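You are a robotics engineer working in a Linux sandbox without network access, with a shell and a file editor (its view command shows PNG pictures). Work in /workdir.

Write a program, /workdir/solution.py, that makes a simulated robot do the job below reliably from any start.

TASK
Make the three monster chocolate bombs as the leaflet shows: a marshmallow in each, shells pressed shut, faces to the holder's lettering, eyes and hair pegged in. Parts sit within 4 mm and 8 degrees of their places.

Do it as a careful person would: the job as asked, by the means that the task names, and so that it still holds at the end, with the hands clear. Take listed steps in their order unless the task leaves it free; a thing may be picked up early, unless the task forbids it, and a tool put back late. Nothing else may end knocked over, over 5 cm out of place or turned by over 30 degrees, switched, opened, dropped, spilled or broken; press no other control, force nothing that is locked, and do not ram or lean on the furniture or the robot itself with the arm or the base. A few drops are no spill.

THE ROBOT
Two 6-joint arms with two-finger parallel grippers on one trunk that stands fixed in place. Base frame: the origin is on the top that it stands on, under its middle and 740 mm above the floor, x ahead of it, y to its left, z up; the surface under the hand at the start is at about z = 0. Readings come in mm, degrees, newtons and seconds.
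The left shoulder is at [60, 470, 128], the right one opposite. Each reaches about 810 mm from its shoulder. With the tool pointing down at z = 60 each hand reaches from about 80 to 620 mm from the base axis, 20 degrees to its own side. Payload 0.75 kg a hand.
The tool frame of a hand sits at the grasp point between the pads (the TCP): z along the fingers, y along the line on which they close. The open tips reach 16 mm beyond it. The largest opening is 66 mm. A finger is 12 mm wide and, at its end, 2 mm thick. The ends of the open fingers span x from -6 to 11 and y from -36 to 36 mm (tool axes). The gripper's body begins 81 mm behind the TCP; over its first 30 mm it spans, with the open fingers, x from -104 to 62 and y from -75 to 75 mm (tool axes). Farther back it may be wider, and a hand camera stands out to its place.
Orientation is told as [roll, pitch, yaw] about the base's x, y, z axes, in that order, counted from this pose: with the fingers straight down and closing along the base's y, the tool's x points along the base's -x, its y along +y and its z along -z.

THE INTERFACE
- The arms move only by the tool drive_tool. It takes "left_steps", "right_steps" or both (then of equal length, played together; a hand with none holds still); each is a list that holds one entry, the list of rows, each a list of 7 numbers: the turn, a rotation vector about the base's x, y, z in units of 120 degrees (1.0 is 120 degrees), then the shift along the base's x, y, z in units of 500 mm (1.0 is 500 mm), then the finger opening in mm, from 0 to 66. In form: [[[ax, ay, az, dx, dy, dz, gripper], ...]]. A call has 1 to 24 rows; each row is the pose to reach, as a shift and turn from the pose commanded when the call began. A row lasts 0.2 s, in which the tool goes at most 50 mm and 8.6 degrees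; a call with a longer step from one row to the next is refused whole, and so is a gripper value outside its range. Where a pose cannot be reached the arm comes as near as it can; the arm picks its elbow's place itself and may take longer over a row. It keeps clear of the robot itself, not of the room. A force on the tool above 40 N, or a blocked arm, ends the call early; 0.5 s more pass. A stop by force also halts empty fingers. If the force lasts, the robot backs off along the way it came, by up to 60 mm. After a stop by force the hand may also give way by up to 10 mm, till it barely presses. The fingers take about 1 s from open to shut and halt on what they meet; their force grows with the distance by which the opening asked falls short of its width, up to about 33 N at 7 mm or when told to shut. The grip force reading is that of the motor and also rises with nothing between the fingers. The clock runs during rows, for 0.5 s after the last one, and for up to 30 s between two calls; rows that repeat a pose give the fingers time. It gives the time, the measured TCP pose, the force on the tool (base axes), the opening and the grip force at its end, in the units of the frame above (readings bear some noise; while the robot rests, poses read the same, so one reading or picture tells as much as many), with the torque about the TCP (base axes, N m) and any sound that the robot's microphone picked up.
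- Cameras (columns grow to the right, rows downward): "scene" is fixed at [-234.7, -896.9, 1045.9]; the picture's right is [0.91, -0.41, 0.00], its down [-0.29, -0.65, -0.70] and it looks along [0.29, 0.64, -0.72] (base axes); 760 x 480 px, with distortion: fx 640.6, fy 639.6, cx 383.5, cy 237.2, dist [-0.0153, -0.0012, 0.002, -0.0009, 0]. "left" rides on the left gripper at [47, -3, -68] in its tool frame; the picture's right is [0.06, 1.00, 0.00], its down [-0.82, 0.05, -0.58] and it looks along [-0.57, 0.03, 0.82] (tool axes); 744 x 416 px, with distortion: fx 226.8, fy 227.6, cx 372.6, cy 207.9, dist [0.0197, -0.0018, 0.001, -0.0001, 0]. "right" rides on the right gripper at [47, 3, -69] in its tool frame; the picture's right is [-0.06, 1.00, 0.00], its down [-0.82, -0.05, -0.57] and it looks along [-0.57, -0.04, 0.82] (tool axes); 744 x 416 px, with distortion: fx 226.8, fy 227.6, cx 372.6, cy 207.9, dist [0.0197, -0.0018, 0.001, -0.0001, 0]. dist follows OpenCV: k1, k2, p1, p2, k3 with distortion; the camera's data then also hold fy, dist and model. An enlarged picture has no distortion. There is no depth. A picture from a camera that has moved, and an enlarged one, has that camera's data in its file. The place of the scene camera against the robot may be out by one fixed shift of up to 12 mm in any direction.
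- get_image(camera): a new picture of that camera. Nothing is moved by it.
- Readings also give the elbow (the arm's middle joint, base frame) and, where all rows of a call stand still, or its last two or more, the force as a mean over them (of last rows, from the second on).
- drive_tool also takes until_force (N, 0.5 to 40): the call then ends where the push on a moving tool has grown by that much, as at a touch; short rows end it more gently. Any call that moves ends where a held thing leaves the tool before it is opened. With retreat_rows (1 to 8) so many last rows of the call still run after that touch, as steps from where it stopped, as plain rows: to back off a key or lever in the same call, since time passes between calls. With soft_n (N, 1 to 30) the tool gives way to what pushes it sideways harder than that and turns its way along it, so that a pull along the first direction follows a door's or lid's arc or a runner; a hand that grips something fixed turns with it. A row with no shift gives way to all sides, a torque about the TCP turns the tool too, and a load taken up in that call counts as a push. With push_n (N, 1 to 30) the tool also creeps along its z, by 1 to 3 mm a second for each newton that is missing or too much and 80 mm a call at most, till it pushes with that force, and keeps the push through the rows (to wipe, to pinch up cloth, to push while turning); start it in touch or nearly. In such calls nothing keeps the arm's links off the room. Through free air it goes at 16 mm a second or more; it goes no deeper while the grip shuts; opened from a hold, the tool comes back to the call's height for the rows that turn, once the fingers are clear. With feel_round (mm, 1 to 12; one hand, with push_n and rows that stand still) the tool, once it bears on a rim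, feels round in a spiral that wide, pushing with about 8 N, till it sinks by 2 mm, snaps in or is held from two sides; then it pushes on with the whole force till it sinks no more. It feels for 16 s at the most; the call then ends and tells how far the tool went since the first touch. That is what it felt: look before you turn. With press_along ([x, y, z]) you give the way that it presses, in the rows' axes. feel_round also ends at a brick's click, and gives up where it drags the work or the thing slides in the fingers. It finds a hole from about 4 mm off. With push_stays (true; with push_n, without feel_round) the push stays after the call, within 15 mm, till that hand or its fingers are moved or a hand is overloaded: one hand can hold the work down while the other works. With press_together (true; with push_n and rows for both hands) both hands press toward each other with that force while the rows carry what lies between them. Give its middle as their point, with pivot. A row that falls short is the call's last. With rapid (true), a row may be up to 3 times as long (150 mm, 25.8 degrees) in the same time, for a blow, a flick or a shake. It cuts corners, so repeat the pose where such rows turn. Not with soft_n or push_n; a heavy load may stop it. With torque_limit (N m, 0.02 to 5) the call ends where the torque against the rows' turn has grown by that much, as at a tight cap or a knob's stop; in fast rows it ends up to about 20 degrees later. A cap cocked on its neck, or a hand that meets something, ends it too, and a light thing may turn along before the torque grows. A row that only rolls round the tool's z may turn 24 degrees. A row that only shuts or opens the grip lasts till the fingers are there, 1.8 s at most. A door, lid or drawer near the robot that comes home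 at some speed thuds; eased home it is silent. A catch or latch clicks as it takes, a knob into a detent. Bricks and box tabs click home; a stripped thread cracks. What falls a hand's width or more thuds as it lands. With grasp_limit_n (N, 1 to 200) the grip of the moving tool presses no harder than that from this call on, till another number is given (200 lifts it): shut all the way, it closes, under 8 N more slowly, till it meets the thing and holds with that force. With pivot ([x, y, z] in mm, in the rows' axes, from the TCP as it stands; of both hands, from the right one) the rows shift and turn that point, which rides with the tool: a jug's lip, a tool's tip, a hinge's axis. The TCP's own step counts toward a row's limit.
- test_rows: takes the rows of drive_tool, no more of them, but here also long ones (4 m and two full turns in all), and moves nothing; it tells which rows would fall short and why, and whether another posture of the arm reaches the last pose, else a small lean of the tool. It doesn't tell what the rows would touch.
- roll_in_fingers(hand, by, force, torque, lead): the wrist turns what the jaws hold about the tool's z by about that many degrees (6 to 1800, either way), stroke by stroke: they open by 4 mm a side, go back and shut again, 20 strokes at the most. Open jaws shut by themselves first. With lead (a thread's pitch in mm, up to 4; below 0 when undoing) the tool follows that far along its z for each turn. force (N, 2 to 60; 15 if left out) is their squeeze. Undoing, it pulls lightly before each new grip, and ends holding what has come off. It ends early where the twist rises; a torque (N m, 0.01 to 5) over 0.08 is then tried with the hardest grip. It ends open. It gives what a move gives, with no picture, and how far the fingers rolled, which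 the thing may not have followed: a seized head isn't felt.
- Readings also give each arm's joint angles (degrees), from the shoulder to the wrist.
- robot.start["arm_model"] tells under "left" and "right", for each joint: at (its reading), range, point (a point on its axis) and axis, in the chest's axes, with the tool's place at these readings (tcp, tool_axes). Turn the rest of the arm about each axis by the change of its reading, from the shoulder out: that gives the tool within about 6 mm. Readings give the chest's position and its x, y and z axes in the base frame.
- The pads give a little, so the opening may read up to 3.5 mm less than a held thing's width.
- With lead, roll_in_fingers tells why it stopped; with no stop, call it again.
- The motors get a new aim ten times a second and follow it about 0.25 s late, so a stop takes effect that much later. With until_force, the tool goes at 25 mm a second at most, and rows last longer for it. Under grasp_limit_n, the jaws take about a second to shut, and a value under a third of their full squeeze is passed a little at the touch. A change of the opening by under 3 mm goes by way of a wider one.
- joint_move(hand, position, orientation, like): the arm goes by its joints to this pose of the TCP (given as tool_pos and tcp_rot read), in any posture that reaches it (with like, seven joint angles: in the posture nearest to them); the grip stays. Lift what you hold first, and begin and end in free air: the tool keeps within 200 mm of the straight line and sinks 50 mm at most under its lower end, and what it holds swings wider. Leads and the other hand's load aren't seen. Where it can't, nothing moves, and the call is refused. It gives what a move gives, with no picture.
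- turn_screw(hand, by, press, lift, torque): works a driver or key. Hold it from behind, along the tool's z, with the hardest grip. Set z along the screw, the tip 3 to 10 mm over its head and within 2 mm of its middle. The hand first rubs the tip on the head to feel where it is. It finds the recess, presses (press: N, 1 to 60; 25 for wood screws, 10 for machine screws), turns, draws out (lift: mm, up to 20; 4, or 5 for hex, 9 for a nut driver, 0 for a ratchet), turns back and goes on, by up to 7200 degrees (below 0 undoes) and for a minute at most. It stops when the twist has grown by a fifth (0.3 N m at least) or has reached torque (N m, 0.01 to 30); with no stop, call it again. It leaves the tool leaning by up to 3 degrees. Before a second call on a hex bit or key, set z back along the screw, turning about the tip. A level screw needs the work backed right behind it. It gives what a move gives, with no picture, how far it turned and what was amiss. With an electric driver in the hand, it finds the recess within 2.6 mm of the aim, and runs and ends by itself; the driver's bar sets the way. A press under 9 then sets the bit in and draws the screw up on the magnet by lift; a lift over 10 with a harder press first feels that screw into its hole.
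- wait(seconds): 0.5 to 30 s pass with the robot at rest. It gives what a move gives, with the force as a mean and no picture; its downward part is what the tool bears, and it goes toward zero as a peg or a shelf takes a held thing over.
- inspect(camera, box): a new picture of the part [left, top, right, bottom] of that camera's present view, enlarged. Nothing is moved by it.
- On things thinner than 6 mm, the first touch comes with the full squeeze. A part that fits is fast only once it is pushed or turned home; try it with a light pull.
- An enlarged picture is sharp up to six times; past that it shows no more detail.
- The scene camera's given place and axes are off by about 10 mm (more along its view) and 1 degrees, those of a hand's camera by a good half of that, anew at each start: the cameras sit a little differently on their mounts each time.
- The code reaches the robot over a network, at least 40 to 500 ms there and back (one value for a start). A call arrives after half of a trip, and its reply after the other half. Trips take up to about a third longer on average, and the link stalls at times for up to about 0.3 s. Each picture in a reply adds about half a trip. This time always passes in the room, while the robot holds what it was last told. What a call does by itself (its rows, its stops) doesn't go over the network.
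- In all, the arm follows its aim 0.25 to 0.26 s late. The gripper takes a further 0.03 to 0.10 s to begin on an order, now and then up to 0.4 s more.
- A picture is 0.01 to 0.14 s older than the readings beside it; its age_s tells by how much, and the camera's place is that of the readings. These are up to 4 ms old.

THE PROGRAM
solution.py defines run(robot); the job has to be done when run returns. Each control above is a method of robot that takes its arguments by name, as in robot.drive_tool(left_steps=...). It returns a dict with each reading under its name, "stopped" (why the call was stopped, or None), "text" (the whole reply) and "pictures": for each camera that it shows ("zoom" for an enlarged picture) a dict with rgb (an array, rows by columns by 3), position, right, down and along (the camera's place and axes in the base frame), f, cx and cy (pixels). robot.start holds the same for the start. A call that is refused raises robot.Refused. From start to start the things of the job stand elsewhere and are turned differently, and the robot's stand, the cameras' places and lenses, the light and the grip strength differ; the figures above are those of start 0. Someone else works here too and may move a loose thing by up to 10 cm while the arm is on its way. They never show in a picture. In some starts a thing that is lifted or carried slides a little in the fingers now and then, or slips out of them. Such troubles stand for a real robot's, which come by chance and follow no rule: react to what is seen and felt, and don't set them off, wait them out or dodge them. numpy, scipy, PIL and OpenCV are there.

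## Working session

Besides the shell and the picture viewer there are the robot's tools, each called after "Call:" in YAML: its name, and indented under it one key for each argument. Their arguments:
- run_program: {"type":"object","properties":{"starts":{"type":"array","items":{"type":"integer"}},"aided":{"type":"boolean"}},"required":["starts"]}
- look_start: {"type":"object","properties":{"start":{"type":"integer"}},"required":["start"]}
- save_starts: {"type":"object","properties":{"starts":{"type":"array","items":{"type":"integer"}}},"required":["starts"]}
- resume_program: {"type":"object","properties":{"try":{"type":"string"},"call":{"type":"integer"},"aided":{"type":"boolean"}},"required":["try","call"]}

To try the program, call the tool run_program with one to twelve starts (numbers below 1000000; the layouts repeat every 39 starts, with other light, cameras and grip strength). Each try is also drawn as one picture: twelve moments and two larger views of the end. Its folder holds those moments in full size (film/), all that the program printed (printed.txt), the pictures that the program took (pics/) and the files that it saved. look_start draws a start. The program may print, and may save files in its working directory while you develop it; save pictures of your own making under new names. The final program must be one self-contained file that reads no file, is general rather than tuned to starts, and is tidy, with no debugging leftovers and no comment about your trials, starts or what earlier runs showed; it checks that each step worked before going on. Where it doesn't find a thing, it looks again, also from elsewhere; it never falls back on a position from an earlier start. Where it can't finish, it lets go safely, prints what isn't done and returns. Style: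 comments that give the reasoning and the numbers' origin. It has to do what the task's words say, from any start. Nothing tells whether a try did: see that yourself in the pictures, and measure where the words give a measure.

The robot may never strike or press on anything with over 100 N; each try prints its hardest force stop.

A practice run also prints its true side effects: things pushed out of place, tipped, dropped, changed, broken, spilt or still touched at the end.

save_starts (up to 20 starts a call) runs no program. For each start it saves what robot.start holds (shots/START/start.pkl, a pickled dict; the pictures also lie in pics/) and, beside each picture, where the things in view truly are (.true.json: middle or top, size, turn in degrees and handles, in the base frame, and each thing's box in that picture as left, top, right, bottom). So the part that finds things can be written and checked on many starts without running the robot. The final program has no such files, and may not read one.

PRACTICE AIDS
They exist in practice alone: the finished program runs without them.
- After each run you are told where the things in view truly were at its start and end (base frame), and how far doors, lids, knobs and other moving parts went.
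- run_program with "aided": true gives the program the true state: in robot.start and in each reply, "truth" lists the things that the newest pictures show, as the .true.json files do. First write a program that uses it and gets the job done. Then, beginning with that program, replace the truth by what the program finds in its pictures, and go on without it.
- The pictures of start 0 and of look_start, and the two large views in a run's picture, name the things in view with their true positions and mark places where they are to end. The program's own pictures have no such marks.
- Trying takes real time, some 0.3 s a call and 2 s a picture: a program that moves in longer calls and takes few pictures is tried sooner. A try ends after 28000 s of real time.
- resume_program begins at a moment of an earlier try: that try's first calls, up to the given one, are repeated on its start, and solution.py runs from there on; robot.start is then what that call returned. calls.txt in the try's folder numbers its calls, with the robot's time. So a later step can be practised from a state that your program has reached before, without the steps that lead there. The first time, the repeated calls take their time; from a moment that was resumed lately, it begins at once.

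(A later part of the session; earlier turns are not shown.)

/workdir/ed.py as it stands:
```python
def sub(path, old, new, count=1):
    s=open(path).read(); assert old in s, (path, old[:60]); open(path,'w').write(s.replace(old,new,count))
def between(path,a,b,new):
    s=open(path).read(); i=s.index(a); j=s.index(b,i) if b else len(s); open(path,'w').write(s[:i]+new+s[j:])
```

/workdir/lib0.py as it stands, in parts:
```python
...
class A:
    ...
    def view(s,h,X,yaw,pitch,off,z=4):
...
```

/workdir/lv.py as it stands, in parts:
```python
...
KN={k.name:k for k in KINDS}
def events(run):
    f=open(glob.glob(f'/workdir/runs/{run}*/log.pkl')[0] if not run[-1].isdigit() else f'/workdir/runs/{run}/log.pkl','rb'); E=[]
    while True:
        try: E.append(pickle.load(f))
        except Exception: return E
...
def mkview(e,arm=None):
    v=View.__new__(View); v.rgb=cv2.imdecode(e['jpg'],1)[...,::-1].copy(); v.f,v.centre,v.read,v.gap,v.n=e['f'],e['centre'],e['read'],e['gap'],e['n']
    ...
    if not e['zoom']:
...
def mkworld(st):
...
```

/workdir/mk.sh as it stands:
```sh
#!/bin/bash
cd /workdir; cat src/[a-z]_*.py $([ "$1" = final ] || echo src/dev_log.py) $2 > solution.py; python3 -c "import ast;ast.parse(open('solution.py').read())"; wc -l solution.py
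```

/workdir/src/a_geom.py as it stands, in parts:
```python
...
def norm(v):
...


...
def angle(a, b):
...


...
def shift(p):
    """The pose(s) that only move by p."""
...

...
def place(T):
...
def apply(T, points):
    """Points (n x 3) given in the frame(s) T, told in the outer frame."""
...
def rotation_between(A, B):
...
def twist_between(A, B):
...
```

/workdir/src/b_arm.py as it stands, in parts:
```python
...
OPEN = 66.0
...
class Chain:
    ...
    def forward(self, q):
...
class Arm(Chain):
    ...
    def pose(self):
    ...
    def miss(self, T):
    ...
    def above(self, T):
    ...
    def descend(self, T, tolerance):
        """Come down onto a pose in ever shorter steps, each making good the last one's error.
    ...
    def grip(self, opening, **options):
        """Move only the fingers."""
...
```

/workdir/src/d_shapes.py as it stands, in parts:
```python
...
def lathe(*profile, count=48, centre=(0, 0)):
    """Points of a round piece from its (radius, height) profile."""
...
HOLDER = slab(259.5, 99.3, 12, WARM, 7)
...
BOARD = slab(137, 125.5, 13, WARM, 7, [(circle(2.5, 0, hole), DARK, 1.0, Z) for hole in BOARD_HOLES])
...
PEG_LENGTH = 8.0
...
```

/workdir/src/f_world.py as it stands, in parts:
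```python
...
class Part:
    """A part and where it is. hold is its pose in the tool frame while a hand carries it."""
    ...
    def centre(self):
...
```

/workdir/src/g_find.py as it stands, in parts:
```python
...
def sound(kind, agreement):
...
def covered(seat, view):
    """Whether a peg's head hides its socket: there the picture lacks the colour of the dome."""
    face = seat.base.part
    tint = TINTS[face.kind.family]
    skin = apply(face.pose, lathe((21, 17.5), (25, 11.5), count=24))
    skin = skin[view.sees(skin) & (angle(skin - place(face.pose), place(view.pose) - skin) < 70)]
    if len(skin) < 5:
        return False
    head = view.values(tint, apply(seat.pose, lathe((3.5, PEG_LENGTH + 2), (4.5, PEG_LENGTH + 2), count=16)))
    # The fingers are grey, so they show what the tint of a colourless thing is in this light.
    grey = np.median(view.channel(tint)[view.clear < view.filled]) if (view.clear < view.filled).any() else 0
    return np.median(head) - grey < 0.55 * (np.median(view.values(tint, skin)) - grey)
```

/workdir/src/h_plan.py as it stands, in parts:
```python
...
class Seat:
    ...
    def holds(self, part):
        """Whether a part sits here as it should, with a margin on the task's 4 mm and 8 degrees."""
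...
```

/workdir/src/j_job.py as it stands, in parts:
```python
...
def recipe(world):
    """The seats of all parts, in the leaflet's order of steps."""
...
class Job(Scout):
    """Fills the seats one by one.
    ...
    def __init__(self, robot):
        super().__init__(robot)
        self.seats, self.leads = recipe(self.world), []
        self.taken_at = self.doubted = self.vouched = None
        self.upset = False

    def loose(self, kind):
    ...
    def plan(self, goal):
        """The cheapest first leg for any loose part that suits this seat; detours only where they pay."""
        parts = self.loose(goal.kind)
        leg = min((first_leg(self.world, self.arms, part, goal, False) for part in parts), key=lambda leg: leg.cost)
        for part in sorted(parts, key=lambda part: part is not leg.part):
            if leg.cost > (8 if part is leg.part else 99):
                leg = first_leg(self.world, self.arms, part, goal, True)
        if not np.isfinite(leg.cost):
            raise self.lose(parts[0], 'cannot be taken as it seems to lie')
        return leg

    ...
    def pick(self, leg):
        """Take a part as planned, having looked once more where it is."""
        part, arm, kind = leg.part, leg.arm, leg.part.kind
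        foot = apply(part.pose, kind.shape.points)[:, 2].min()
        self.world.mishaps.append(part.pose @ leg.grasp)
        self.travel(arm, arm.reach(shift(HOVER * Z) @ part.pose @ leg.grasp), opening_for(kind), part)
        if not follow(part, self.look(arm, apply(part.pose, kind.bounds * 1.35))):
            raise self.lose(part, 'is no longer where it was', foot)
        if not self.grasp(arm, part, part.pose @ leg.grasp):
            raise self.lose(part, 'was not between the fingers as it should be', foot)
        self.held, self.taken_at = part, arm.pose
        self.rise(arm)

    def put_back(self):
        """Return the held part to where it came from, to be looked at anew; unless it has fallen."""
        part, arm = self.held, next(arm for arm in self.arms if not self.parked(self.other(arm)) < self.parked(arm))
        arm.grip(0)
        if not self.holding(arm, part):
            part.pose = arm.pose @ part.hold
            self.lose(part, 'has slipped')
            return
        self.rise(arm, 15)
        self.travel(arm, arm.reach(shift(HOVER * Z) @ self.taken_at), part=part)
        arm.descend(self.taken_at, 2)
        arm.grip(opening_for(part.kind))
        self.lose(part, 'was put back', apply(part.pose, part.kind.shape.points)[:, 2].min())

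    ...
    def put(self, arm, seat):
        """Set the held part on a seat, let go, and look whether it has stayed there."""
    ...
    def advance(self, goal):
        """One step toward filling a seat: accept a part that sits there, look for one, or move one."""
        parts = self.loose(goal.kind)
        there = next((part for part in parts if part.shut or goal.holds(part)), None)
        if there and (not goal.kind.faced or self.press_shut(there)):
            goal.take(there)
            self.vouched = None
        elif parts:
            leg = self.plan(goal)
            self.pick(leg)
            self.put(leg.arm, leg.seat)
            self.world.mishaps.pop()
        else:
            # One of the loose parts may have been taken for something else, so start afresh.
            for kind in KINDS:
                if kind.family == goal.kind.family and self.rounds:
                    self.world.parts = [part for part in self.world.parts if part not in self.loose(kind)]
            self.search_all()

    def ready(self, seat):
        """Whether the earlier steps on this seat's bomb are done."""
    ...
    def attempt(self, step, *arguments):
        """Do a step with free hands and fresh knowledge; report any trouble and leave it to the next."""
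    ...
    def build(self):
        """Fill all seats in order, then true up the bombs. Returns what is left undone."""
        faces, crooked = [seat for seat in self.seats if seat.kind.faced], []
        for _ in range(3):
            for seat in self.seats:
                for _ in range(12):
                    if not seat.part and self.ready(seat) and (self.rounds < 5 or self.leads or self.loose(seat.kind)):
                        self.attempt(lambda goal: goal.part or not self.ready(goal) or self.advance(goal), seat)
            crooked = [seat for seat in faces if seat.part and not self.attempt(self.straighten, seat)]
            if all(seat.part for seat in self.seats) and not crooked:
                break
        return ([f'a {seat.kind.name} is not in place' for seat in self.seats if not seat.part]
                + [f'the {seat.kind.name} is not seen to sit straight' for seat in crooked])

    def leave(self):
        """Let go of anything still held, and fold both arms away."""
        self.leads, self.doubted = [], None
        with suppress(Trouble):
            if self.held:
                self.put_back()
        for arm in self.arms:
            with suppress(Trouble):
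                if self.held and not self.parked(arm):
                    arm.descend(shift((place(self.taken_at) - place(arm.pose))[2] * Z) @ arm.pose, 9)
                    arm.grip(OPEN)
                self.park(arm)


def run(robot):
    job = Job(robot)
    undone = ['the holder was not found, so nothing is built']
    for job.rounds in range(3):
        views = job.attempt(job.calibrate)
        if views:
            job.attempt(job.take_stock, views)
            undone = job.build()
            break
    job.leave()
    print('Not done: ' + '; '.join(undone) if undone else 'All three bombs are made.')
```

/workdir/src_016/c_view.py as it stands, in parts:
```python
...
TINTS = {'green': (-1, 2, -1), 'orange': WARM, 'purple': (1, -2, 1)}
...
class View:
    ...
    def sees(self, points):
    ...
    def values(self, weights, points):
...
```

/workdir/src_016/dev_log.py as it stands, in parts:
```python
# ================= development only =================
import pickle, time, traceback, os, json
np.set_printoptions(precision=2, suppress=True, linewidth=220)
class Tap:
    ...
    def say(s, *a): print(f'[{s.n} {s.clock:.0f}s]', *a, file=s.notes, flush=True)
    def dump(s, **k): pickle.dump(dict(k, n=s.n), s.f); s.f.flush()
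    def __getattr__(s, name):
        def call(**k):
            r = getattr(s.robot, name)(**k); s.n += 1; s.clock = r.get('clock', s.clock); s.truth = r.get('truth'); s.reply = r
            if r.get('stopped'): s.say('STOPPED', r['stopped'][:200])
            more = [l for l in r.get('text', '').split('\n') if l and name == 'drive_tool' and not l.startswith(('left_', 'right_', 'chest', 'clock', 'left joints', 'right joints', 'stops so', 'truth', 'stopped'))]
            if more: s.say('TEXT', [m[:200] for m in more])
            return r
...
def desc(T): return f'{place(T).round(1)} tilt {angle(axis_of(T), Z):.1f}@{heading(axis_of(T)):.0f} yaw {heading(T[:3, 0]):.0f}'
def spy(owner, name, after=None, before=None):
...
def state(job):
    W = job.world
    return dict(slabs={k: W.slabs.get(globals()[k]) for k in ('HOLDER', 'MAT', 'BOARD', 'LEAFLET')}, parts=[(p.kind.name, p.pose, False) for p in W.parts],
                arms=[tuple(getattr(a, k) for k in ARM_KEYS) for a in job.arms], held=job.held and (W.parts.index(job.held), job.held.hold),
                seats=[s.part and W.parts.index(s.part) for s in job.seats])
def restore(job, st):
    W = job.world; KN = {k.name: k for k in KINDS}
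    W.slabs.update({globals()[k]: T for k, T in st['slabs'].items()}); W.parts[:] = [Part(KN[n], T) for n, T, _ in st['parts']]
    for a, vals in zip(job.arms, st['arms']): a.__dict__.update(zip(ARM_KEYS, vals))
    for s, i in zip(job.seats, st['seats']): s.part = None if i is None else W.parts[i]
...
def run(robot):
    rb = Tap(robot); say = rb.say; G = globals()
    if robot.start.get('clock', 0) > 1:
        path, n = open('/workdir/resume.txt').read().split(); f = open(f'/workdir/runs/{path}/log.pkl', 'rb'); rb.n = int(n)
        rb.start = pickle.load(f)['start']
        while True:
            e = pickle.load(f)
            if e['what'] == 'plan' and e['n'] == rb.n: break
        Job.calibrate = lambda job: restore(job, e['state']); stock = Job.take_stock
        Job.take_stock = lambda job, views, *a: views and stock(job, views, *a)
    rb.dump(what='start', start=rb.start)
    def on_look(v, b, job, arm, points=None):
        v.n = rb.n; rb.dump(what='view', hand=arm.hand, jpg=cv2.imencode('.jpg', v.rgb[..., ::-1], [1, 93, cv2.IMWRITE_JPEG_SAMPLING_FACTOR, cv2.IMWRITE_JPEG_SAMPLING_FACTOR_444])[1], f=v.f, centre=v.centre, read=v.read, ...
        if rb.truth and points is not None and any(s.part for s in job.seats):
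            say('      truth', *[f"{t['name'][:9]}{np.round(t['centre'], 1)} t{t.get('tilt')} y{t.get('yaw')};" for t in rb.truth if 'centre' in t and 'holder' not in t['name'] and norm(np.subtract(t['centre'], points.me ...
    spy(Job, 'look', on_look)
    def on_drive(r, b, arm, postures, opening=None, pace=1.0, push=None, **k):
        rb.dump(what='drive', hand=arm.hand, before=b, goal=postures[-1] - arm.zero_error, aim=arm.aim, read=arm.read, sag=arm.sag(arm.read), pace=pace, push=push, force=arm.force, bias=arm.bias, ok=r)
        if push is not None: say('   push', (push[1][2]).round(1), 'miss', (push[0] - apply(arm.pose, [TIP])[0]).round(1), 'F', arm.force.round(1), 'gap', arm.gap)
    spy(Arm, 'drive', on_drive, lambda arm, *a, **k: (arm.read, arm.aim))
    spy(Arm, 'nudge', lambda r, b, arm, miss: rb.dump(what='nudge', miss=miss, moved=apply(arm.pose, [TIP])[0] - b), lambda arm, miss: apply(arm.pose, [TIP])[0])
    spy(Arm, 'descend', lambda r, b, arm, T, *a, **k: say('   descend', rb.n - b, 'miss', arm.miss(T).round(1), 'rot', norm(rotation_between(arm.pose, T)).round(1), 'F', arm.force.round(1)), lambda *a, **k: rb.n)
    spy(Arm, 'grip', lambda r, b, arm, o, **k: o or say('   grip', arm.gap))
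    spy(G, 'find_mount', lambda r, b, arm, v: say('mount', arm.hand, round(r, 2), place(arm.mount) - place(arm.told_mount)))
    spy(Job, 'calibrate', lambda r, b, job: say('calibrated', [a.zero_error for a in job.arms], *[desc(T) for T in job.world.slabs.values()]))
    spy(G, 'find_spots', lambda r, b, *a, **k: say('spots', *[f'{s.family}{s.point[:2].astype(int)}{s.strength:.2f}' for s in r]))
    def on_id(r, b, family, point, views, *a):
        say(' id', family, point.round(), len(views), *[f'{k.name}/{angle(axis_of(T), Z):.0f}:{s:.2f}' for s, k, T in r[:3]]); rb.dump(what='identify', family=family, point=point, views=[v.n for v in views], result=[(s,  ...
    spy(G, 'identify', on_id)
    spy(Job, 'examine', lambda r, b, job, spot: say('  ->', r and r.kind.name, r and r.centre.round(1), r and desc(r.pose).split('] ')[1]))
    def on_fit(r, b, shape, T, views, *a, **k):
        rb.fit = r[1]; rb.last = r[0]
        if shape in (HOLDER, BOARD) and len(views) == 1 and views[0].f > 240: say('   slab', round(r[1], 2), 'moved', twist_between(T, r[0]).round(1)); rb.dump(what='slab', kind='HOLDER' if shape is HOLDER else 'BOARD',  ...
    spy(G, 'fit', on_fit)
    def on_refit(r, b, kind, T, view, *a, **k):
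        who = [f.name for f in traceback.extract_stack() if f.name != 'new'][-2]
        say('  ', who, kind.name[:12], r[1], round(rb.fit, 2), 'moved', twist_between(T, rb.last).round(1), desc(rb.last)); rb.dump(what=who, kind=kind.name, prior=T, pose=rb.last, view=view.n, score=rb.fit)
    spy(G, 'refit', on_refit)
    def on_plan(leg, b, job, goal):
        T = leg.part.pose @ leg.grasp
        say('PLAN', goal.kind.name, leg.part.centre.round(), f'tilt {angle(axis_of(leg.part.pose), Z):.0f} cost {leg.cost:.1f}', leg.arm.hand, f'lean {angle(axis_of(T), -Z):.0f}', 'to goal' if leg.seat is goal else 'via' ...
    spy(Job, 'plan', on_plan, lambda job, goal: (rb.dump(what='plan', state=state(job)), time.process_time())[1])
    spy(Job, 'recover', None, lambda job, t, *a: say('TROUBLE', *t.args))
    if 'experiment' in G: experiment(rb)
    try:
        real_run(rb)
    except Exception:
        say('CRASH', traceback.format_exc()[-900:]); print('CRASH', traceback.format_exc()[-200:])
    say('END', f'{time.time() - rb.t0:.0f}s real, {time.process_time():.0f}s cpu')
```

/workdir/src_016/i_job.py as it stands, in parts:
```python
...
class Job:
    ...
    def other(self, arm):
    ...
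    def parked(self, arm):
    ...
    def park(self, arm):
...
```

```bash
cd /workdir; python3 - <<'E'
from ed import *
J='src/j_job.py'
sub(J,"self.taken_at = self.doubted","self.carrier = self.taken_at = self.doubted")
sub(J,"        self.world.mishaps.append(part.pose @ leg.grasp)\n","")
sub(J,"self.held, self.taken_at = part, arm.pose","self.held, self.carrier, self.taken_at = part, arm, arm.pose")
sub(J,"self.held, next(arm for arm in self.arms if not self.parked(self.other(arm)) < self.parked(arm))","self.held, self.carrier")
sub(J,'''            self.pick(leg)
            self.put(leg.arm, leg.seat)
            self.world.mishaps.pop()
''','''            tool = leg.part.pose @ leg.grasp
            try:
                self.pick(leg)
                self.put(leg.arm, leg.seat)
            except Trouble:
                self.world.mishaps.append(tool)
                raise
''')
sub(J,'''        parts = self.loose(goal.kind)
        there =''','''        if goal.part or not self.ready(goal):
            return
        parts = self.loose(goal.kind)
        there =''')
sub(J,"self.attempt(lambda goal: goal.part or not self.ready(goal) or self.advance(goal), seat)","self.attempt(self.advance, seat)")
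between(J,'    def leave(self)',None,'''    def leave(self):
        """Let go of anything still held, low down, and fold both arms away."""
        with suppress(Trouble):
            if self.held:
                self.put_back()
        with suppress(Trouble):
            if self.held:
                self.carrier.descend(shift((self.taken_at[2, 3] - self.carrier.pose[2, 3]) * Z) @ self.carrier.pose, 9)
                self.carrier.grip(OPEN)
        for arm in self.arms:
            with suppress(Trouble):
                self.park(arm)

    def work(self):
        """Do the whole job. Returns what is left undone."""
        while self.rounds < 3:
            views = self.attempt(self.calibrate)
            if views:
                self.attempt(self.take_stock, views)
                return self.build()
            self.rounds += 1
        return ['the holder was not found, so nothing is built']


def run(robot):
    job = Job(robot)
    undone = job.work()
    job.leave()
    print('Not done: ' + '; '.join(undone) if undone else 'All three bombs are made.')
''')
between('src/g_find.py',"    # The fingers are grey",None,"    return np.median(head) < 0.55 * np.median(view.values(tint, skin))\n")
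D='src/dev_log.py'
sub(D,"'stops so', 'truth', 'stopped'))]","'stops so', 'truth', 'stopped', 'clock'))]")
sub(D,"parts=[(p.kind.name, p.pose, False) for p in W.parts]","parts=[(p.kind.name, p.pose, p.shut) for p in W.parts]")
sub(D,"W.parts[:] = [Part(KN[n], T) for n, T, _ in st['parts']]","W.parts[:] = [Part(KN[n], T) for n, T, _ in st['parts']]\n    for p, e in zip(W.parts, st['parts']): p.shut = e[2]")
sub(D,"Job.calibrate = lambda job: restore(job, e['state']); stock = Job.take_stock\n        Job.take_stock = lambda job, views, *a: views and stock(job, views, *a)","Job.calibrate = lambda job: restore(job, e['state']) or 1; stock = Job.take_stock\n        Job.take_stock = lambda job, views, *a: views == 1 or stock(job, views, *a)")
between(D,"        if push is not None: say(","    spy(Arm, 'drive'","        if push is not None: rb.pushes.append(f'{push}>{arm.above(arm.forward(postures[-1])):.1f}/{arm.force[2]:.0f}')\n    rb.pushes = []\n")
between(D,"    spy(Arm, 'descend'","    spy(Arm, 'grip'","""    spy(Arm, 'descend', lambda r, b, arm, T, *a, **k: say('   descend', rb.n - b, 'miss', arm.miss(T).round(1), 'rot', norm(rotation_between(arm.pose, T)).round(1), 'F', arm.force.round(0), *rb.pushes), lambda *a, **k: (rb.pushes.clear(), rb.n)[1])
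    spy(Arm, 'bear_down', lambda r, b, arm, T, f: say('   bear', f, 'miss', arm.miss(T).round(1), 'gap', arm.gap, *rb.pushes, 'SNAP' * arm.snapped), lambda *a, **k: rb.pushes.clear())
    spy(G, 'covered', lambda r, b, seat, view: say('   covered', seat.kind.name, r))
""")
between(D,"    spy(Job, 'examine'","    def on_fit","    spy(Job, 'examine', lambda r, b, job, spot: [say('  ->', r.kind.name, r.centre.round(1), desc(r.pose).split('] ')[1]) for r in job.world.parts[b:]], lambda job, spot: len(job.world.parts))\n")
sub(D,"""        who = [f.name for f in traceback.extract_stack() if f.name != 'new'][-2]
        say('  ', who, kind.name[:12], r[1], round(rb.fit, 2), 'moved', twist_between(T, rb.last).round(1), desc(rb.last)); rb.dump(what=who, kind=kind.name, prior=T, pose=rb.last, view=view.n, score=rb.fit)
    spy(G, 'refit', on_refit)""","""        names = [f.name for f in traceback.extract_stack()]
        if 'check_hold' not in names: log_fit('follow' if 'follow' in names else 'base', kind, T, *r, view)
        else: rb.holds.append(r)
    def log_fit(who, kind, T, found, score, view, more=''):
        say('  ', who, kind.name[:12], round(score, 2), 'ok' if sound(kind, score) else 'BAD', more, 'moved', twist_between(T, found).round(1), desc(found)); rb.dump(what=who, kind=kind.name, prior=T, pose=found, view=view.n, score=score)
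    spy(G, 'refit', on_refit); rb.holds = []
    def on_hold(r, b, part, view):
        T, s = min(rb.holds, key=lambda h: abs(h[0] - view.tool @ part.hold).sum()) if r else max(rb.holds, key=lambda h: h[1])
        log_fit('hold', part.kind, view.tool @ b, T, s, view, f'gap {view.gap}' + (f' first {rb.holds[0][1]:.2f}' if len(rb.holds) > 1 else '')); rb.holds.clear()
    spy(G, 'check_hold', on_hold, lambda part, view: part.hold)""")
sub(D,"    spy(Job, 'recover', None, lambda job, t, *a: say('TROUBLE', *t.args))\n","""    import builtins
    G['print'] = lambda *a: (say('TROUBLE' if a[0] == 'Trouble:' else 'RESULT', *[str(x)[:170] for x in a[a[0] == 'Trouble:':]]), a[0] == 'Trouble:' or builtins.print(*a))
    for name in ('put_back', 'search_all', 'find_slab', 'settle_doubt', 'straighten', 'recheck'): spy(Job, name, None, lambda *a, name=name: say('DO', name))
""")
sub(D,"if shape in (HOLDER, BOARD) and len(views) == 1 and views[0].f > 240:","if shape in (HOLDER, BOARD) and (len(views) > 1 or views[0].f > 240):")
E
./mk.sh; cat > t33.py <<'E'
from lv import *
E=events('016_start9')
for e in E:
    if e['what']=='view' and e['zoom'] and e['n']>385 and not e['state']['held']:
        st=e['state']; W=mkworld(st); v=mkview(e); S=recipe(W); out=[]
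        for s,i in zip(S,st['seats']): s.part=None if i is None else W.parts[i]
        for s in S[9:]:
            if s.base.part and v.sees(apply(s.pose,[10*Z]))[0]:
                face=s.base.part; tint=TINTS[face.kind.family]
                skin = apply(face.pose, lathe((21, 17.5), (25, 11.5), count=24)); skin = skin[v.sees(skin) & (angle(skin - place(face.pose), place(v.pose) - skin) < 70)]
                head = v.values(tint, apply(s.pose, lathe((3.5, PEG_LENGTH + 2), (4.5, PEG_LENGTH + 2), count=16)))
                out.append(f"{face.kind.family[0]}{s.kind.name[0]}{int(any(norm(place(p.pose)-place(s.pose))<4 for p in W.parts))}:{np.median(head)/np.median(v.values(tint,skin)):.2f}({len(skin)})")
        if out: print(e['n'],*out)
E
python3 t33.py
```

```text
2079 solution.py
436 ge1:0.02(25) ge0:1.10(25) gh0:1.14(25)
485 ge1:0.03(23) ge1:0.02(23)
512 oe1:0.26(26) oe0:1.16(26) oh0:1.22(26)
539 oe1:0.19(25) oe1:0.20(25) oh0:0.82(25)
569 pe1:-0.05(24) pe0:1.10(24) ph0:0.98(24)
595 pe1:-0.01(29) pe1:-0.02(29) ph0:1.03(29)
648 ge1:0.01(20) ge1:0.01(20) gh1:-0.03(20)
673 oe1:0.24(30) oe1:0.27(30) oh1:1.04(30)
710 oe1:0.27(25) oe1:0.34(25) oh1:0.22(25)
756 pe1:-0.04(18) pe1:-0.04(18) ph1:-0.03(18)
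```

Call:
run_program:
  starts: [6,21,0,2,13,20]
  aided: true

```text
start 6: the program crashed; ended at 10 s after 7 calls; force stops 0; side effects: none; picture: runs/017_start6/film.png
truly, at the start (base frame, mm): case holder middle [290.0, 8.0, 26.0], turned -90.0 degrees; green bottom shell middle [194.0, 110.0, 24.0], turned -102.0 degrees; large marshmallow middle [375.0, -15.0, 22.0], turned 78.0 degrees; pegged candy eye middle [324.0, -338.0, 21.0], turned 131.0 degrees; pegged candy eye middle [416.0, -208.0, 21.0], turned -68.0 degrees; hair tuft middle [156.0, -257.0, 24.0], turned -120.0 degrees; orange bottom shell middle [343.0, 310.0, 24.0], turned 45.0 degrees; large marshmallow middle [445.0, -288.0, 22.0], turned 38.0 degrees; pegged candy eye middle [321.0, -238.0, 26.0], turned 0.0 degrees; pegged candy eye middle [379.0, -269.0, 21.0], turned 169.0 degrees; hair tuft middle [143.0, -69.0, 24.0], turned 123.0 degrees; purple bottom shell middle [148.0, 205.0, 24.0], turned 46.0 degrees; large marshmallow middle [196.0, -350.0, 22.0], turned -126.0 degrees; pegged candy eye middle [328.0, -151.0, 21.0], turned 59.0 degrees; pegged candy eye middle [108.0, -33.0, 9.0], turned -21.0 degrees; hair tuft middle [113.0, -228.0, 12.0], turned -170.0 degrees
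truly, at the end (base frame, mm): case holder middle [290.0, 8.0, 26.0], turned -90.0 degrees; green bottom shell middle [194.0, 110.0, 24.0], turned -102.0 degrees; large marshmallow middle [375.0, -15.0, 22.0], turned 78.0 degrees; pegged candy eye middle [324.0, -338.0, 21.0], turned 131.0 degrees; pegged candy eye middle [416.0, -208.0, 21.0], turned -68.0 degrees; hair tuft middle [156.0, -257.0, 24.0], turned -120.0 degrees; orange bottom shell middle [343.0, 310.0, 24.0], turned 45.0 degrees; large marshmallow middle [445.0, -288.0, 22.0], turned 38.0 degrees; pegged candy eye middle [321.0, -238.0, 26.0], turned 0.0 degrees; pegged candy eye middle [379.0, -269.0, 21.0], turned 169.0 degrees; hair tuft middle [143.0, -69.0, 24.0], turned 123.0 degrees; purple bottom shell middle [148.0, 205.0, 24.0], turned 46.0 degrees; large marshmallow middle [196.0, -350.0, 22.0], turned -126.0 degrees; pegged candy eye middle [328.0, -151.0, 21.0], turned 59.0 degrees; pegged candy eye middle [108.0, -33.0, 9.0], turned -21.0 degrees; hair tuft middle [113.0, -228.0, 12.0], turned -170.0 degrees
Traceback (most recent call last):
  File "solution.py", line 2076, in run
    real_run(rb)
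    ~~~~~~~~^^^^
  File "solution.py", line 1974, in run
    undone = job.work()
  File "solution.py", line 1964, in work
    views = self.attempt(self.calibrate)
  File "solution.py", line 1929, in attempt
    return step(*arguments)
  File "solution.py", line 2002, in new
    r = old(*a, **k)
  File "solution.py", line 1480, in calibrate
    agreement = find_mount(arm, fingers) * (len(fingers) > 2)
                ~~~~~~~~~~^^^^^^^^^^^^^^
  File "solution.py", line 2003, in new
    if after: after(r, b, *a, **k)
              ~~~~~^^^^^^^^^^^^^^^
  File "solution.py", line 2045, in <lambda>
    spy(G, 'find_mount', lambda r, b, arm, v: say('mount', arm.hand, round(r, 2), place(arm.mount) - place(arm.told_mount)))
                                              ~~~^^^^^^^^^^^^^^^^^^^^^^^^^^^^^^^^^^^^^^^^^^^^^^^^^^^^^^^^^^^^^^^^^^^^^^^^^^
  File "solution.py", line 1986, in say
    def say(s, *a): print(f'[{s.n} {s.clock:.0f}s]', *a, file=s.notes, flush=True)
                    ~~~~~^^^^^^^^^^^^^^^^^^^^^^^^^^^^^^^^^^^^^^^^^^^^^^^^^^^^^^^^^
TypeError: run.<locals>.<lambda>() got an unexpected keyword argument 'file'

During handling of the above exception, another exception occurred:

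Traceback (most recent call last):
  File "solution.py", line 2078, in run
    say('CRASH', traceback.format_exc()[-900:]); print('CRASH', traceback.format_exc()[-200:])
    ~~~^^^^^^^^^^^^^^^^^^^^^^^^^^^^^^^^^^^^^^^^
  File "solution.py", line 1986, in say
    def say(s, *a): print(f'[{s.n} {s.clock:.0f}s]', *a, file=s.notes, flush=True)
                    ~~~~~^^^^^^^^^^^^^^^^^^^^^^^^^^^^^^^^^^^^^^^^^^^^^^^^^^^^^^^^^
TypeError: run.<locals>.<lambda>() got an unexpected keyword argument 'file'

start 21: the program crashed; ended at 11 s after 7 calls; force stops 0; side effects: none; picture: runs/017_start21/film.png
truly, at the start (base frame, mm): case holder middle [290.0, 8.0, 26.0], turned -90.0 degrees; green bottom shell middle [314.0, 185.0, 24.0], turned 88.0 degrees; large marshmallow middle [156.0, -149.0, 22.0], turned 72.0 degrees; pegged candy eye middle [457.0, -44.0, 21.0], turned 4.0 degrees; pegged candy eye middle [187.0, -268.0, 21.0], turned -123.0 degrees; hair tuft middle [374.0, 82.0, 24.0], turned -89.0 degrees; orange bottom shell middle [177.0, 178.0, 24.0], turned 174.0 degrees; large marshmallow middle [390.0, 31.0, 22.0], turned -20.0 degrees; pegged candy eye middle [356.0, -196.0, 21.0], turned 107.0 degrees; pegged candy eye middle [439.0, -356.0, 21.0], turned -79.0 degrees; hair tuft middle [197.0, 10.0, 24.0], turned 108.0 degrees; purple bottom shell middle [145.0, -89.0, 24.0], turned 6.0 degrees; large marshmallow middle [354.0, -310.0, 22.0], turned -47.0 degrees; pegged candy eye middle [268.0, -379.0, 21.0], turned 152.0 degrees; pegged candy eye middle [260.0, -314.0, 21.0], turned 28.0 degrees; hair tuft middle [343.0, -348.0, 24.0], turned 159.0 degrees
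truly, at the end (base frame, mm): case holder middle [290.0, 8.0, 26.0], turned -90.0 degrees; green bottom shell middle [314.0, 185.0, 24.0], turned 88.0 degrees; large marshmallow middle [156.0, -149.0, 22.0], turned 72.0 degrees; pegged candy eye middle [457.0, -44.0, 21.0], turned 4.0 degrees; pegged candy eye middle [187.0, -268.0, 21.0], turned -123.0 degrees; hair tuft middle [374.0, 82.0, 24.0], turned -89.0 degrees; orange bottom shell middle [177.0, 178.0, 24.0], turned 174.0 degrees; large marshmallow middle [390.0, 31.0, 22.0], turned -20.0 degrees; pegged candy eye middle [356.0, -196.0, 21.0], turned 107.0 degrees; pegged candy eye middle [439.0, -356.0, 21.0], turned -79.0 degrees; hair tuft middle [197.0, 10.0, 24.0], turned 108.0 degrees; purple bottom shell middle [145.0, -89.0, 24.0], turned 6.0 degrees; large marshmallow middle [354.0, -310.0, 22.0], turned -47.0 degrees; pegged candy eye middle [268.0, -379.0, 21.0], turned 152.0 degrees; pegged candy eye middle [260.0, -314.0, 21.0], turned 28.0 degrees; hair tuft middle [343.0, -348.0, 24.0], turned 159.0 degrees
Traceback (most recent call last):
  File "solution.py", line 2076, in run
    real_run(rb)
    ~~~~~~~~^^^^
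  File "solution.py", line 1974, in run
    undone = job.work()
  File "solution.py", line 1964, in work
    views = self.attempt(self.calibrate)
  File "solution.py", line 1929, in attempt
    return step(*arguments)
  File "solution.py", line 2002, in new
    r = old(*a, **k)
  File "solution.py", line 1480, in calibrate
    agreement = find_mount(arm, fingers) * (len(fingers) > 2)
                ~~~~~~~~~~^^^^^^^^^^^^^^
  File "solution.py", line 2003, in new
    if after: after(r, b, *a, **k)
              ~~~~~^^^^^^^^^^^^^^^
  File "solution.py", line 2045, in <lambda>
    spy(G, 'find_mount', lambda r, b, arm, v: say('mount', arm.hand, round(r, 2), place(arm.mount) - place(arm.told_mount)))
                                              ~~~^^^^^^^^^^^^^^^^^^^^^^^^^^^^^^^^^^^^^^^^^^^^^^^^^^^^^^^^^^^^^^^^^^^^^^^^^^
  File "solution.py", line 1986, in say
    def say(s, *a): print(f'[{s.n} {s.clock:.0f}s]', *a, file=s.notes, flush=True)
                    ~~~~~^^^^^^^^^^^^^^^^^^^^^^^^^^^^^^^^^^^^^^^^^^^^^^^^^^^^^^^^^
TypeError: run.<locals>.<lambda>() got an unexpected keyword argument 'file'

During handling of the above exception, another exception occurred:

Traceback (most recent call last):
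  File "solution.py", line 2078, in run
    say('CRASH', traceback.format_exc()[-900:]); print('CRASH', traceback.format_exc()[-200:])
    ~~~^^^^^^^^^^^^^^^^^^^^^^^^^^^^^^^^^^^^^^^^
  File "solution.py", line 1986, in say
    def say(s, *a): print(f'[{s.n} {s.clock:.0f}s]', *a, file=s.notes, flush=True)
                    ~~~~~^^^^^^^^^^^^^^^^^^^^^^^^^^^^^^^^^^^^^^^^^^^^^^^^^^^^^^^^^
TypeError: run.<locals>.<lambda>() got an unexpected keyword argument 'file'

start 0: the program crashed; ended at 10 s after 7 calls; force stops 0; side effects: none; picture: runs/017_start0/film.png
truly, at the start (base frame, mm): case holder middle [229.0, 24.0, 26.0], turned 56.0 degrees; green bottom shell middle [104.0, 269.0, 12.0], turned 124.0 degrees; large marshmallow middle [430.0, 8.0, 22.0], turned 68.0 degrees; pegged candy eye middle [438.0, -52.0, 21.0], turned -71.0 degrees; pegged candy eye middle [417.0, -323.0, 21.0], turned -25.0 degrees; hair tuft middle [436.0, -191.0, 24.0], turned 165.0 degrees; orange bottom shell middle [207.0, 236.0, 24.0], turned -179.0 degrees; pegged candy eye middle [284.0, -465.0, 6.0], turned 28.0 degrees; pegged candy eye middle [209.0, -354.0, 21.0], turned -117.0 degrees; hair tuft middle [277.0, -309.0, 24.0], turned 57.0 degrees; purple bottom shell middle [400.0, 395.0, 24.0], turned 53.0 degrees; large marshmallow middle [343.0, -330.0, 22.0], turned -158.0 degrees; pegged candy eye middle [320.0, -380.0, 21.0], turned 92.0 degrees; pegged candy eye middle [158.0, -148.0, 21.0], turned 177.0 degrees; hair tuft middle [350.0, -367.0, 24.0], turned -159.0 degrees; green face shell middle [420.0, 265.0, 29.0], turned 88.0 degrees
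truly, at the end (base frame, mm): case holder middle [229.0, 24.0, 26.0], turned 56.0 degrees; green bottom shell middle [104.0, 269.0, 12.0], turned 124.0 degrees; large marshmallow middle [430.0, 8.0, 22.0], turned 68.0 degrees; pegged candy eye middle [438.0, -52.0, 21.0], turned -71.0 degrees; pegged candy eye middle [417.0, -323.0, 21.0], turned -25.0 degrees; hair tuft middle [436.0, -191.0, 24.0], turned 165.0 degrees; orange bottom shell middle [207.0, 236.0, 24.0], turned -179.0 degrees; large marshmallow middle [166.0, -292.0, 22.0], turned 88.0 degrees; pegged candy eye middle [284.0, -465.0, 6.0], turned 28.0 degrees; pegged candy eye middle [209.0, -354.0, 21.0], turned -117.0 degrees; hair tuft middle [277.0, -309.0, 24.0], turned 57.0 degrees; purple bottom shell middle [400.0, 395.0, 24.0], turned 53.0 degrees; large marshmallow middle [343.0, -330.0, 22.0], turned -158.0 degrees; pegged candy eye middle [320.0, -380.0, 21.0], turned 92.0 degrees; hair tuft middle [350.0, -367.0, 24.0], turned -159.0 degrees; green face shell middle [420.0, 265.0, 29.0], turned 88.0 degrees
Traceback (most recent call last):
  File "solution.py", line 2076, in run
    real_run(rb)
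    ~~~~~~~~^^^^
  File "solution.py", line 1974, in run
    undone = job.work()
  File "solution.py", line 1964, in work
    views = self.attempt(self.calibrate)
  File "solution.py", line 1929, in attempt
    return step(*arguments)
  File "solution.py", line 2002, in new
    r = old(*a, **k)
  File "solution.py", line 1480, in calibrate
    agreement = find_mount(arm, fingers) * (len(fingers) > 2)
                ~~~~~~~~~~^^^^^^^^^^^^^^
  File "solution.py", line 2003, in new
    if after: after(r, b, *a, **k)
              ~~~~~^^^^^^^^^^^^^^^
  File "solution.py", line 2045, in <lambda>
    spy(G, 'find_mount', lambda r, b, arm, v: say('mount', arm.hand, round(r, 2), place(arm.mount) - place(arm.told_mount)))
                                              ~~~^^^^^^^^^^^^^^^^^^^^^^^^^^^^^^^^^^^^^^^^^^^^^^^^^^^^^^^^^^^^^^^^^^^^^^^^^^
  File "solution.py", line 1986, in say
    def say(s, *a): print(f'[{s.n} {s.clock:.0f}s]', *a, file=s.notes, flush=True)
                    ~~~~~^^^^^^^^^^^^^^^^^^^^^^^^^^^^^^^^^^^^^^^^^^^^^^^^^^^^^^^^^
TypeError: run.<locals>.<lambda>() got an unexpected keyword argument 'file'

During handling of the above exception, another exception occurred:

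Traceback (most recent call last):
  File "solution.py", line 2078, in run
    say('CRASH', traceback.format_exc()[-900:]); print('CRASH', traceback.format_exc()[-200:])
    ~~~^^^^^^^^^^^^^^^^^^^^^^^^^^^^^^^^^^^^^^^^
  File "solution.py", line 1986, in say
    def say(s, *a): print(f'[{s.n} {s.clock:.0f}s]', *a, file=s.notes, flush=True)
                    ~~~~~^^^^^^^^^^^^^^^^^^^^^^^^^^^^^^^^^^^^^^^^^^^^^^^^^^^^^^^^^
TypeError: run.<locals>.<lambda>() got an unexpected keyword argument 'file'

start 2: the program crashed; ended at 10 s after 7 calls; force stops 0; side effects: none; picture: runs/017_start2/film.png
truly, at the start (base frame, mm): case holder middle [334.0, -12.0, 26.0], turned 78.0 degrees; green bottom shell middle [334.0, 176.0, 24.0], turned -169.0 degrees; large marshmallow middle [110.0, -88.0, 11.0], turned -87.0 degrees; pegged candy eye middle [372.0, -349.0, 21.0], turned 100.0 degrees; pegged candy eye middle [408.0, -475.0, 8.0], turned 131.0 degrees; hair tuft middle [448.0, -110.0, 24.0], turned -138.0 degrees; orange bottom shell middle [425.0, 213.0, 24.0], turned -26.0 degrees; large marshmallow middle [210.0, -63.0, 22.0], turned 45.0 degrees; pegged candy eye middle [439.0, -215.0, 21.0], turned 12.0 degrees; pegged candy eye middle [189.0, 30.0, 21.0], turned 62.0 degrees; hair tuft middle [199.0, -323.0, 24.0], turned 121.0 degrees; purple bottom shell middle [108.0, 272.0, 12.0], turned 95.0 degrees; large marshmallow middle [160.0, -310.0, 22.0], turned -57.0 degrees; pegged candy eye middle [211.0, -143.0, 21.0], turned -162.0 degrees; pegged candy eye middle [480.0, -297.0, 9.0], turned 17.0 degrees; hair tuft middle [362.0, -187.0, 19.0], turned -88.0 degrees
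truly, at the end (base frame, mm): case holder middle [334.0, -12.0, 26.0], turned 78.0 degrees; green bottom shell middle [334.0, 176.0, 24.0], turned -169.0 degrees; large marshmallow middle [110.0, -88.0, 11.0], turned -87.0 degrees; pegged candy eye middle [372.0, -349.0, 21.0], turned 100.0 degrees; pegged candy eye middle [408.0, -475.0, 8.0], turned 131.0 degrees; hair tuft middle [448.0, -110.0, 24.0], turned -138.0 degrees; large marshmallow middle [210.0, -63.0, 22.0], turned 45.0 degrees; pegged candy eye middle [439.0, -215.0, 21.0], turned 12.0 degrees; pegged candy eye middle [189.0, 30.0, 21.0], turned 62.0 degrees; hair tuft middle [199.0, -323.0, 24.0], turned 121.0 degrees; purple bottom shell middle [108.0, 272.0, 12.0], turned 95.0 degrees; large marshmallow middle [160.0, -310.0, 22.0], turned -57.0 degrees; pegged candy eye middle [211.0, -143.0, 21.0], turned -162.0 degrees; pegged candy eye middle [480.0, -297.0, 9.0], turned 17.0 degrees; hair tuft middle [362.0, -187.0, 19.0], turned -88.0 degrees; green face shell middle [426.0, 351.0, 29.0], turned -87.0 degrees
Traceback (most recent call last):
  File "solution.py", line 2076, in run
    real_run(rb)
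    ~~~~~~~~^^^^
  File "solution.py", line 1974, in run
    undone = job.work()
  File "solution.py", line 1964, in work
    views = self.attempt(self.calibrate)
  File "solution.py", line 1929, in attempt
    return step(*arguments)
  File "solution.py", line 2002, in new
    r = old(*a, **k)
  File "solution.py", line 1480, in calibrate
    agreement = find_mount(arm, fingers) * (len(fingers) > 2)
                ~~~~~~~~~~^^^^^^^^^^^^^^
  File "solution.py", line 2003, in new
    if after: after(r, b, *a, **k)
              ~~~~~^^^^^^^^^^^^^^^
  File "solution.py", line 2045, in <lambda>
    spy(G, 'find_mount', lambda r, b, arm, v: say('mount', arm.hand, round(r, 2), place(arm.mount) - place(arm.told_mount)))
                                              ~~~^^^^^^^^^^^^^^^^^^^^^^^^^^^^^^^^^^^^^^^^^^^^^^^^^^^^^^^^^^^^^^^^^^^^^^^^^^
  File "solution.py", line 1986, in say
    def say(s, *a): print(f'[{s.n} {s.clock:.0f}s]', *a, file=s.notes, flush=True)
                    ~~~~~^^^^^^^^^^^^^^^^^^^^^^^^^^^^^^^^^^^^^^^^^^^^^^^^^^^^^^^^^
TypeError: run.<locals>.<lambda>() got an unexpected keyword argument 'file'

During handling of the above exception, another exception occurred:

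Traceback (most recent call last):
  File "solution.py", line 2078, in run
    say('CRASH', traceback.format_exc()[-900:]); print('CRASH', traceback.format_exc()[-200:])
    ~~~^^^^^^^^^^^^^^^^^^^^^^^^^^^^^^^^^^^^^^^^
  File "solution.py", line 1986, in say
    def say(s, *a): print(f'[{s.n} {s.clock:.0f}s]', *a, file=s.notes, flush=True)
                    ~~~~~^^^^^^^^^^^^^^^^^^^^^^^^^^^^^^^^^^^^^^^^^^^^^^^^^^^^^^^^^
TypeError: run.<locals>.<lambda>() got an unexpected keyword argument 'file'

start 13: the program crashed; ended at 11 s after 7 calls; force stops 0; side effects: none; picture: runs/017_start13/film.png
truly, at the start (base frame, mm): case holder middle [268.0, 23.0, 26.0], turned -70.0 degrees; green bottom shell middle [381.0, 304.0, 24.0], turned -152.0 degrees; large marshmallow middle [355.0, -168.0, 22.0], turned -13.0 degrees; pegged candy eye middle [431.0, -57.0, 21.0], turned -103.0 degrees; pegged candy eye middle [257.0, -332.0, 21.0], turned 100.0 degrees; hair tuft middle [125.0, -175.0, 12.0], turned -84.0 degrees; orange bottom shell middle [410.0, 156.0, 24.0], turned 36.0 degrees; large marshmallow middle [318.0, -339.0, 22.0], turned 149.0 degrees; pegged candy eye middle [513.0, -289.0, 9.0], turned -79.0 degrees; pegged candy eye middle [155.0, -255.0, 21.0], turned 36.0 degrees; hair tuft middle [273.0, -416.0, 12.0], turned -94.0 degrees; purple bottom shell middle [104.0, 176.0, 12.0], turned 11.0 degrees; large marshmallow middle [434.0, 26.0, 22.0], turned 96.0 degrees; pegged candy eye middle [188.0, -334.0, 21.0], turned -17.0 degrees; pegged candy eye middle [118.0, -26.0, 9.0], turned 125.0 degrees; hair tuft middle [270.0, -339.0, 24.0], turned 162.0 degrees
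truly, at the end (base frame, mm): case holder middle [268.0, 23.0, 26.0], turned -70.0 degrees; green bottom shell middle [381.0, 304.0, 24.0], turned -152.0 degrees; large marshmallow middle [355.0, -168.0, 22.0], turned -13.0 degrees; pegged candy eye middle [431.0, -57.0, 21.0], turned -103.0 degrees; pegged candy eye middle [257.0, -332.0, 21.0], turned 100.0 degrees; hair tuft middle [125.0, -175.0, 12.0], turned -84.0 degrees; orange bottom shell middle [410.0, 156.0, 24.0], turned 36.0 degrees; large marshmallow middle [318.0, -339.0, 22.0], turned 149.0 degrees; pegged candy eye middle [513.0, -289.0, 9.0], turned -79.0 degrees; pegged candy eye middle [155.0, -255.0, 21.0], turned 36.0 degrees; hair tuft middle [273.0, -416.0, 12.0], turned -94.0 degrees; purple bottom shell middle [104.0, 176.0, 12.0], turned 11.0 degrees; large marshmallow middle [434.0, 26.0, 22.0], turned 96.0 degrees; pegged candy eye middle [188.0, -334.0, 21.0], turned -17.0 degrees; pegged candy eye middle [118.0, -26.0, 9.0], turned 125.0 degrees; hair tuft middle [270.0, -339.0, 24.0], turned 162.0 degrees
Traceback (most recent call last):
  File "solution.py", line 2076, in run
    real_run(rb)
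    ~~~~~~~~^^^^
  File "solution.py", line 1974, in run
    undone = job.work()
  File "solution.py", line 1964, in work
    views = self.attempt(self.calibrate)
  File "solution.py", line 1929, in attempt
    return step(*arguments)
  File "solution.py", line 2002, in new
    r = old(*a, **k)
  File "solution.py", line 1480, in calibrate
    agreement = find_mount(arm, fingers) * (len(fingers) > 2)
                ~~~~~~~~~~^^^^^^^^^^^^^^
  File "solution.py", line 2003, in new
    if after: after(r, b, *a, **k)
              ~~~~~^^^^^^^^^^^^^^^
  File "solution.py", line 2045, in <lambda>
    spy(G, 'find_mount', lambda r, b, arm, v: say('mount', arm.hand, round(r, 2), place(arm.mount) - place(arm.told_mount)))
                                              ~~~^^^^^^^^^^^^^^^^^^^^^^^^^^^^^^^^^^^^^^^^^^^^^^^^^^^^^^^^^^^^^^^^^^^^^^^^^^
  File "solution.py", line 1986, in say
    def say(s, *a): print(f'[{s.n} {s.clock:.0f}s]', *a, file=s.notes, flush=True)
                    ~~~~~^^^^^^^^^^^^^^^^^^^^^^^^^^^^^^^^^^^^^^^^^^^^^^^^^^^^^^^^^
TypeError: run.<locals>.<lambda>() got an unexpected keyword argument 'file'

During handling of the above exception, another exception occurred:

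Traceback (most recent call last):
  File "solution.py", line 2078, in run
    say('CRASH', traceback.format_exc()[-900:]); print('CRASH', traceback.format_exc()[-200:])
    ~~~^^^^^^^^^^^^^^^^^^^^^^^^^^^^^^^^^^^^^^^^
  File "solution.py", line 1986, in say
    def say(s, *a): print(f'[{s.n} {s.clock:.0f}s]', *a, file=s.notes, flush=True)
                    ~~~~~^^^^^^^^^^^^^^^^^^^^^^^^^^^^^^^^^^^^^^^^^^^^^^^^^^^^^^^^^
TypeError: run.<locals>.<lambda>() got an unexpected keyword argument 'file'

start 20: the program crashed; ended at 9 s after 7 calls; force stops 0; side effects: none; picture: runs/017_start20/film.png
truly, at the start (base frame, mm): case holder middle [290.0, 8.0, 26.0], turned -90.0 degrees; green bottom shell middle [408.0, 89.0, 24.0], turned -30.0 degrees; large marshmallow middle [227.0, -323.0, 22.0], turned -115.0 degrees; pegged candy eye middle [317.0, -438.0, 9.0], turned 19.0 degrees; pegged candy eye middle [146.0, -320.0, 21.0], turned -4.0 degrees; hair tuft middle [488.0, -327.0, 12.0], turned -46.0 degrees; orange bottom shell middle [421.0, -81.0, 24.0], turned -155.0 degrees; large marshmallow middle [201.0, -41.0, 22.0], turned 10.0 degrees; pegged candy eye middle [431.0, -286.0, 21.0], turned -96.0 degrees; pegged candy eye middle [389.0, -239.0, 21.0], turned 32.0 degrees; hair tuft middle [227.0, -362.0, 24.0], turned 14.0 degrees; purple bottom shell middle [123.0, 114.0, 18.0], turned -158.0 degrees; large marshmallow middle [394.0, -336.0, 22.0], turned -139.0 degrees; pegged candy eye middle [180.0, -344.0, 21.0], turned 135.0 degrees; pegged candy eye middle [179.0, -167.0, 21.0], turned -39.0 degrees; hair tuft middle [155.0, -111.0, 24.0], turned 132.0 degrees
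truly, at the end (base frame, mm): case holder middle [290.0, 8.0, 26.0], turned -90.0 degrees; green bottom shell middle [408.0, 89.0, 24.0], turned -30.0 degrees; large marshmallow middle [227.0, -323.0, 22.0], turned -115.0 degrees; pegged candy eye middle [317.0, -438.0, 9.0], turned 19.0 degrees; pegged candy eye middle [146.0, -320.0, 21.0], turned -4.0 degrees; hair tuft middle [488.0, -327.0, 12.0], turned -46.0 degrees; orange bottom shell middle [421.0, -81.0, 24.0], turned -155.0 degrees; large marshmallow middle [201.0, -41.0, 22.0], turned 10.0 degrees; pegged candy eye middle [431.0, -286.0, 21.0], turned -96.0 degrees; pegged candy eye middle [389.0, -239.0, 21.0], turned 32.0 degrees; hair tuft middle [227.0, -362.0, 24.0], turned 14.0 degrees; purple bottom shell middle [123.0, 114.0, 18.0], turned -158.0 degrees; large marshmallow middle [394.0, -336.0, 22.0], turned -139.0 degrees; pegged candy eye middle [180.0, -344.0, 21.0], turned 135.0 degrees; pegged candy eye middle [179.0, -167.0, 21.0], turned -39.0 degrees; hair tuft middle [155.0, -111.0, 24.0], turned 132.0 degrees
Traceback (most recent call last):
  File "solution.py", line 2076, in run
    real_run(rb)
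    ~~~~~~~~^^^^
  File "solution.py", line 1974, in run
    undone = job.work()
  File "solution.py", line 1964, in work
    views = self.attempt(self.calibrate)
  File "solution.py", line 1929, in attempt
    return step(*arguments)
  File "solution.py", line 2002, in new
    r = old(*a, **k)
  File "solution.py", line 1480, in calibrate
    agreement = find_mount(arm, fingers) * (len(fingers) > 2)
                ~~~~~~~~~~^^^^^^^^^^^^^^
  File "solution.py", line 2003, in new
    if after: after(r, b, *a, **k)
              ~~~~~^^^^^^^^^^^^^^^
  File "solution.py", line 2045, in <lambda>
    spy(G, 'find_mount', lambda r, b, arm, v: say('mount', arm.hand, round(r, 2), place(arm.mount) - place(arm.told_mount)))
                                              ~~~^^^^^^^^^^^^^^^^^^^^^^^^^^^^^^^^^^^^^^^^^^^^^^^^^^^^^^^^^^^^^^^^^^^^^^^^^^
  File "solution.py", line 1986, in say
    def say(s, *a): print(f'[{s.n} {s.clock:.0f}s]', *a, file=s.notes, flush=True)
                    ~~~~~^^^^^^^^^^^^^^^^^^^^^^^^^^^^^^^^^^^^^^^^^^^^^^^^^^^^^^^^^
TypeError: run.<locals>.<lambda>() got an unexpected keyword argument 'file'

During handling of the above exception, another exception occurred:

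Traceback (most recent call last):
  File "solution.py", line 2078, in run
    say('CRASH', traceback.format_exc()[-900:]); print('CRASH', traceback.format_exc()[-200:])
    ~~~^^^^^^^^^^^^^^^^^^^^^^^^^^^^^^^^^^^^^^^^
  File "solution.py", line 1986, in say
    def say(s, *a): print(f'[{s.n} {s.clock:.0f}s]', *a, file=s.notes, flush=True)
                    ~~~~~^^^^^^^^^^^^^^^^^^^^^^^^^^^^^^^^^^^^^^^^^^^^^^^^^^^^^^^^^
TypeError: run.<locals>.<lambda>() got an unexpected keyword argument 'file'
```

```bash
cd /workdir; rm -rf runs/017_*; python3 - <<'E'
from ed import *
D='src/dev_log.py'
sub(D,"def say(s, *a): print(f'","def say(s, *a): builtins.print(f'")
sub(D,"    import builtins\n","")
sub(D,"import pickle, time,","import builtins, pickle, time,")
sub(D,"; print('CRASH', traceback.format_exc()[-200:])","; builtins.print('CRASH', traceback.format_exc()[-200:])")
E
./mk.sh
```

```text
2078 solution.py
```

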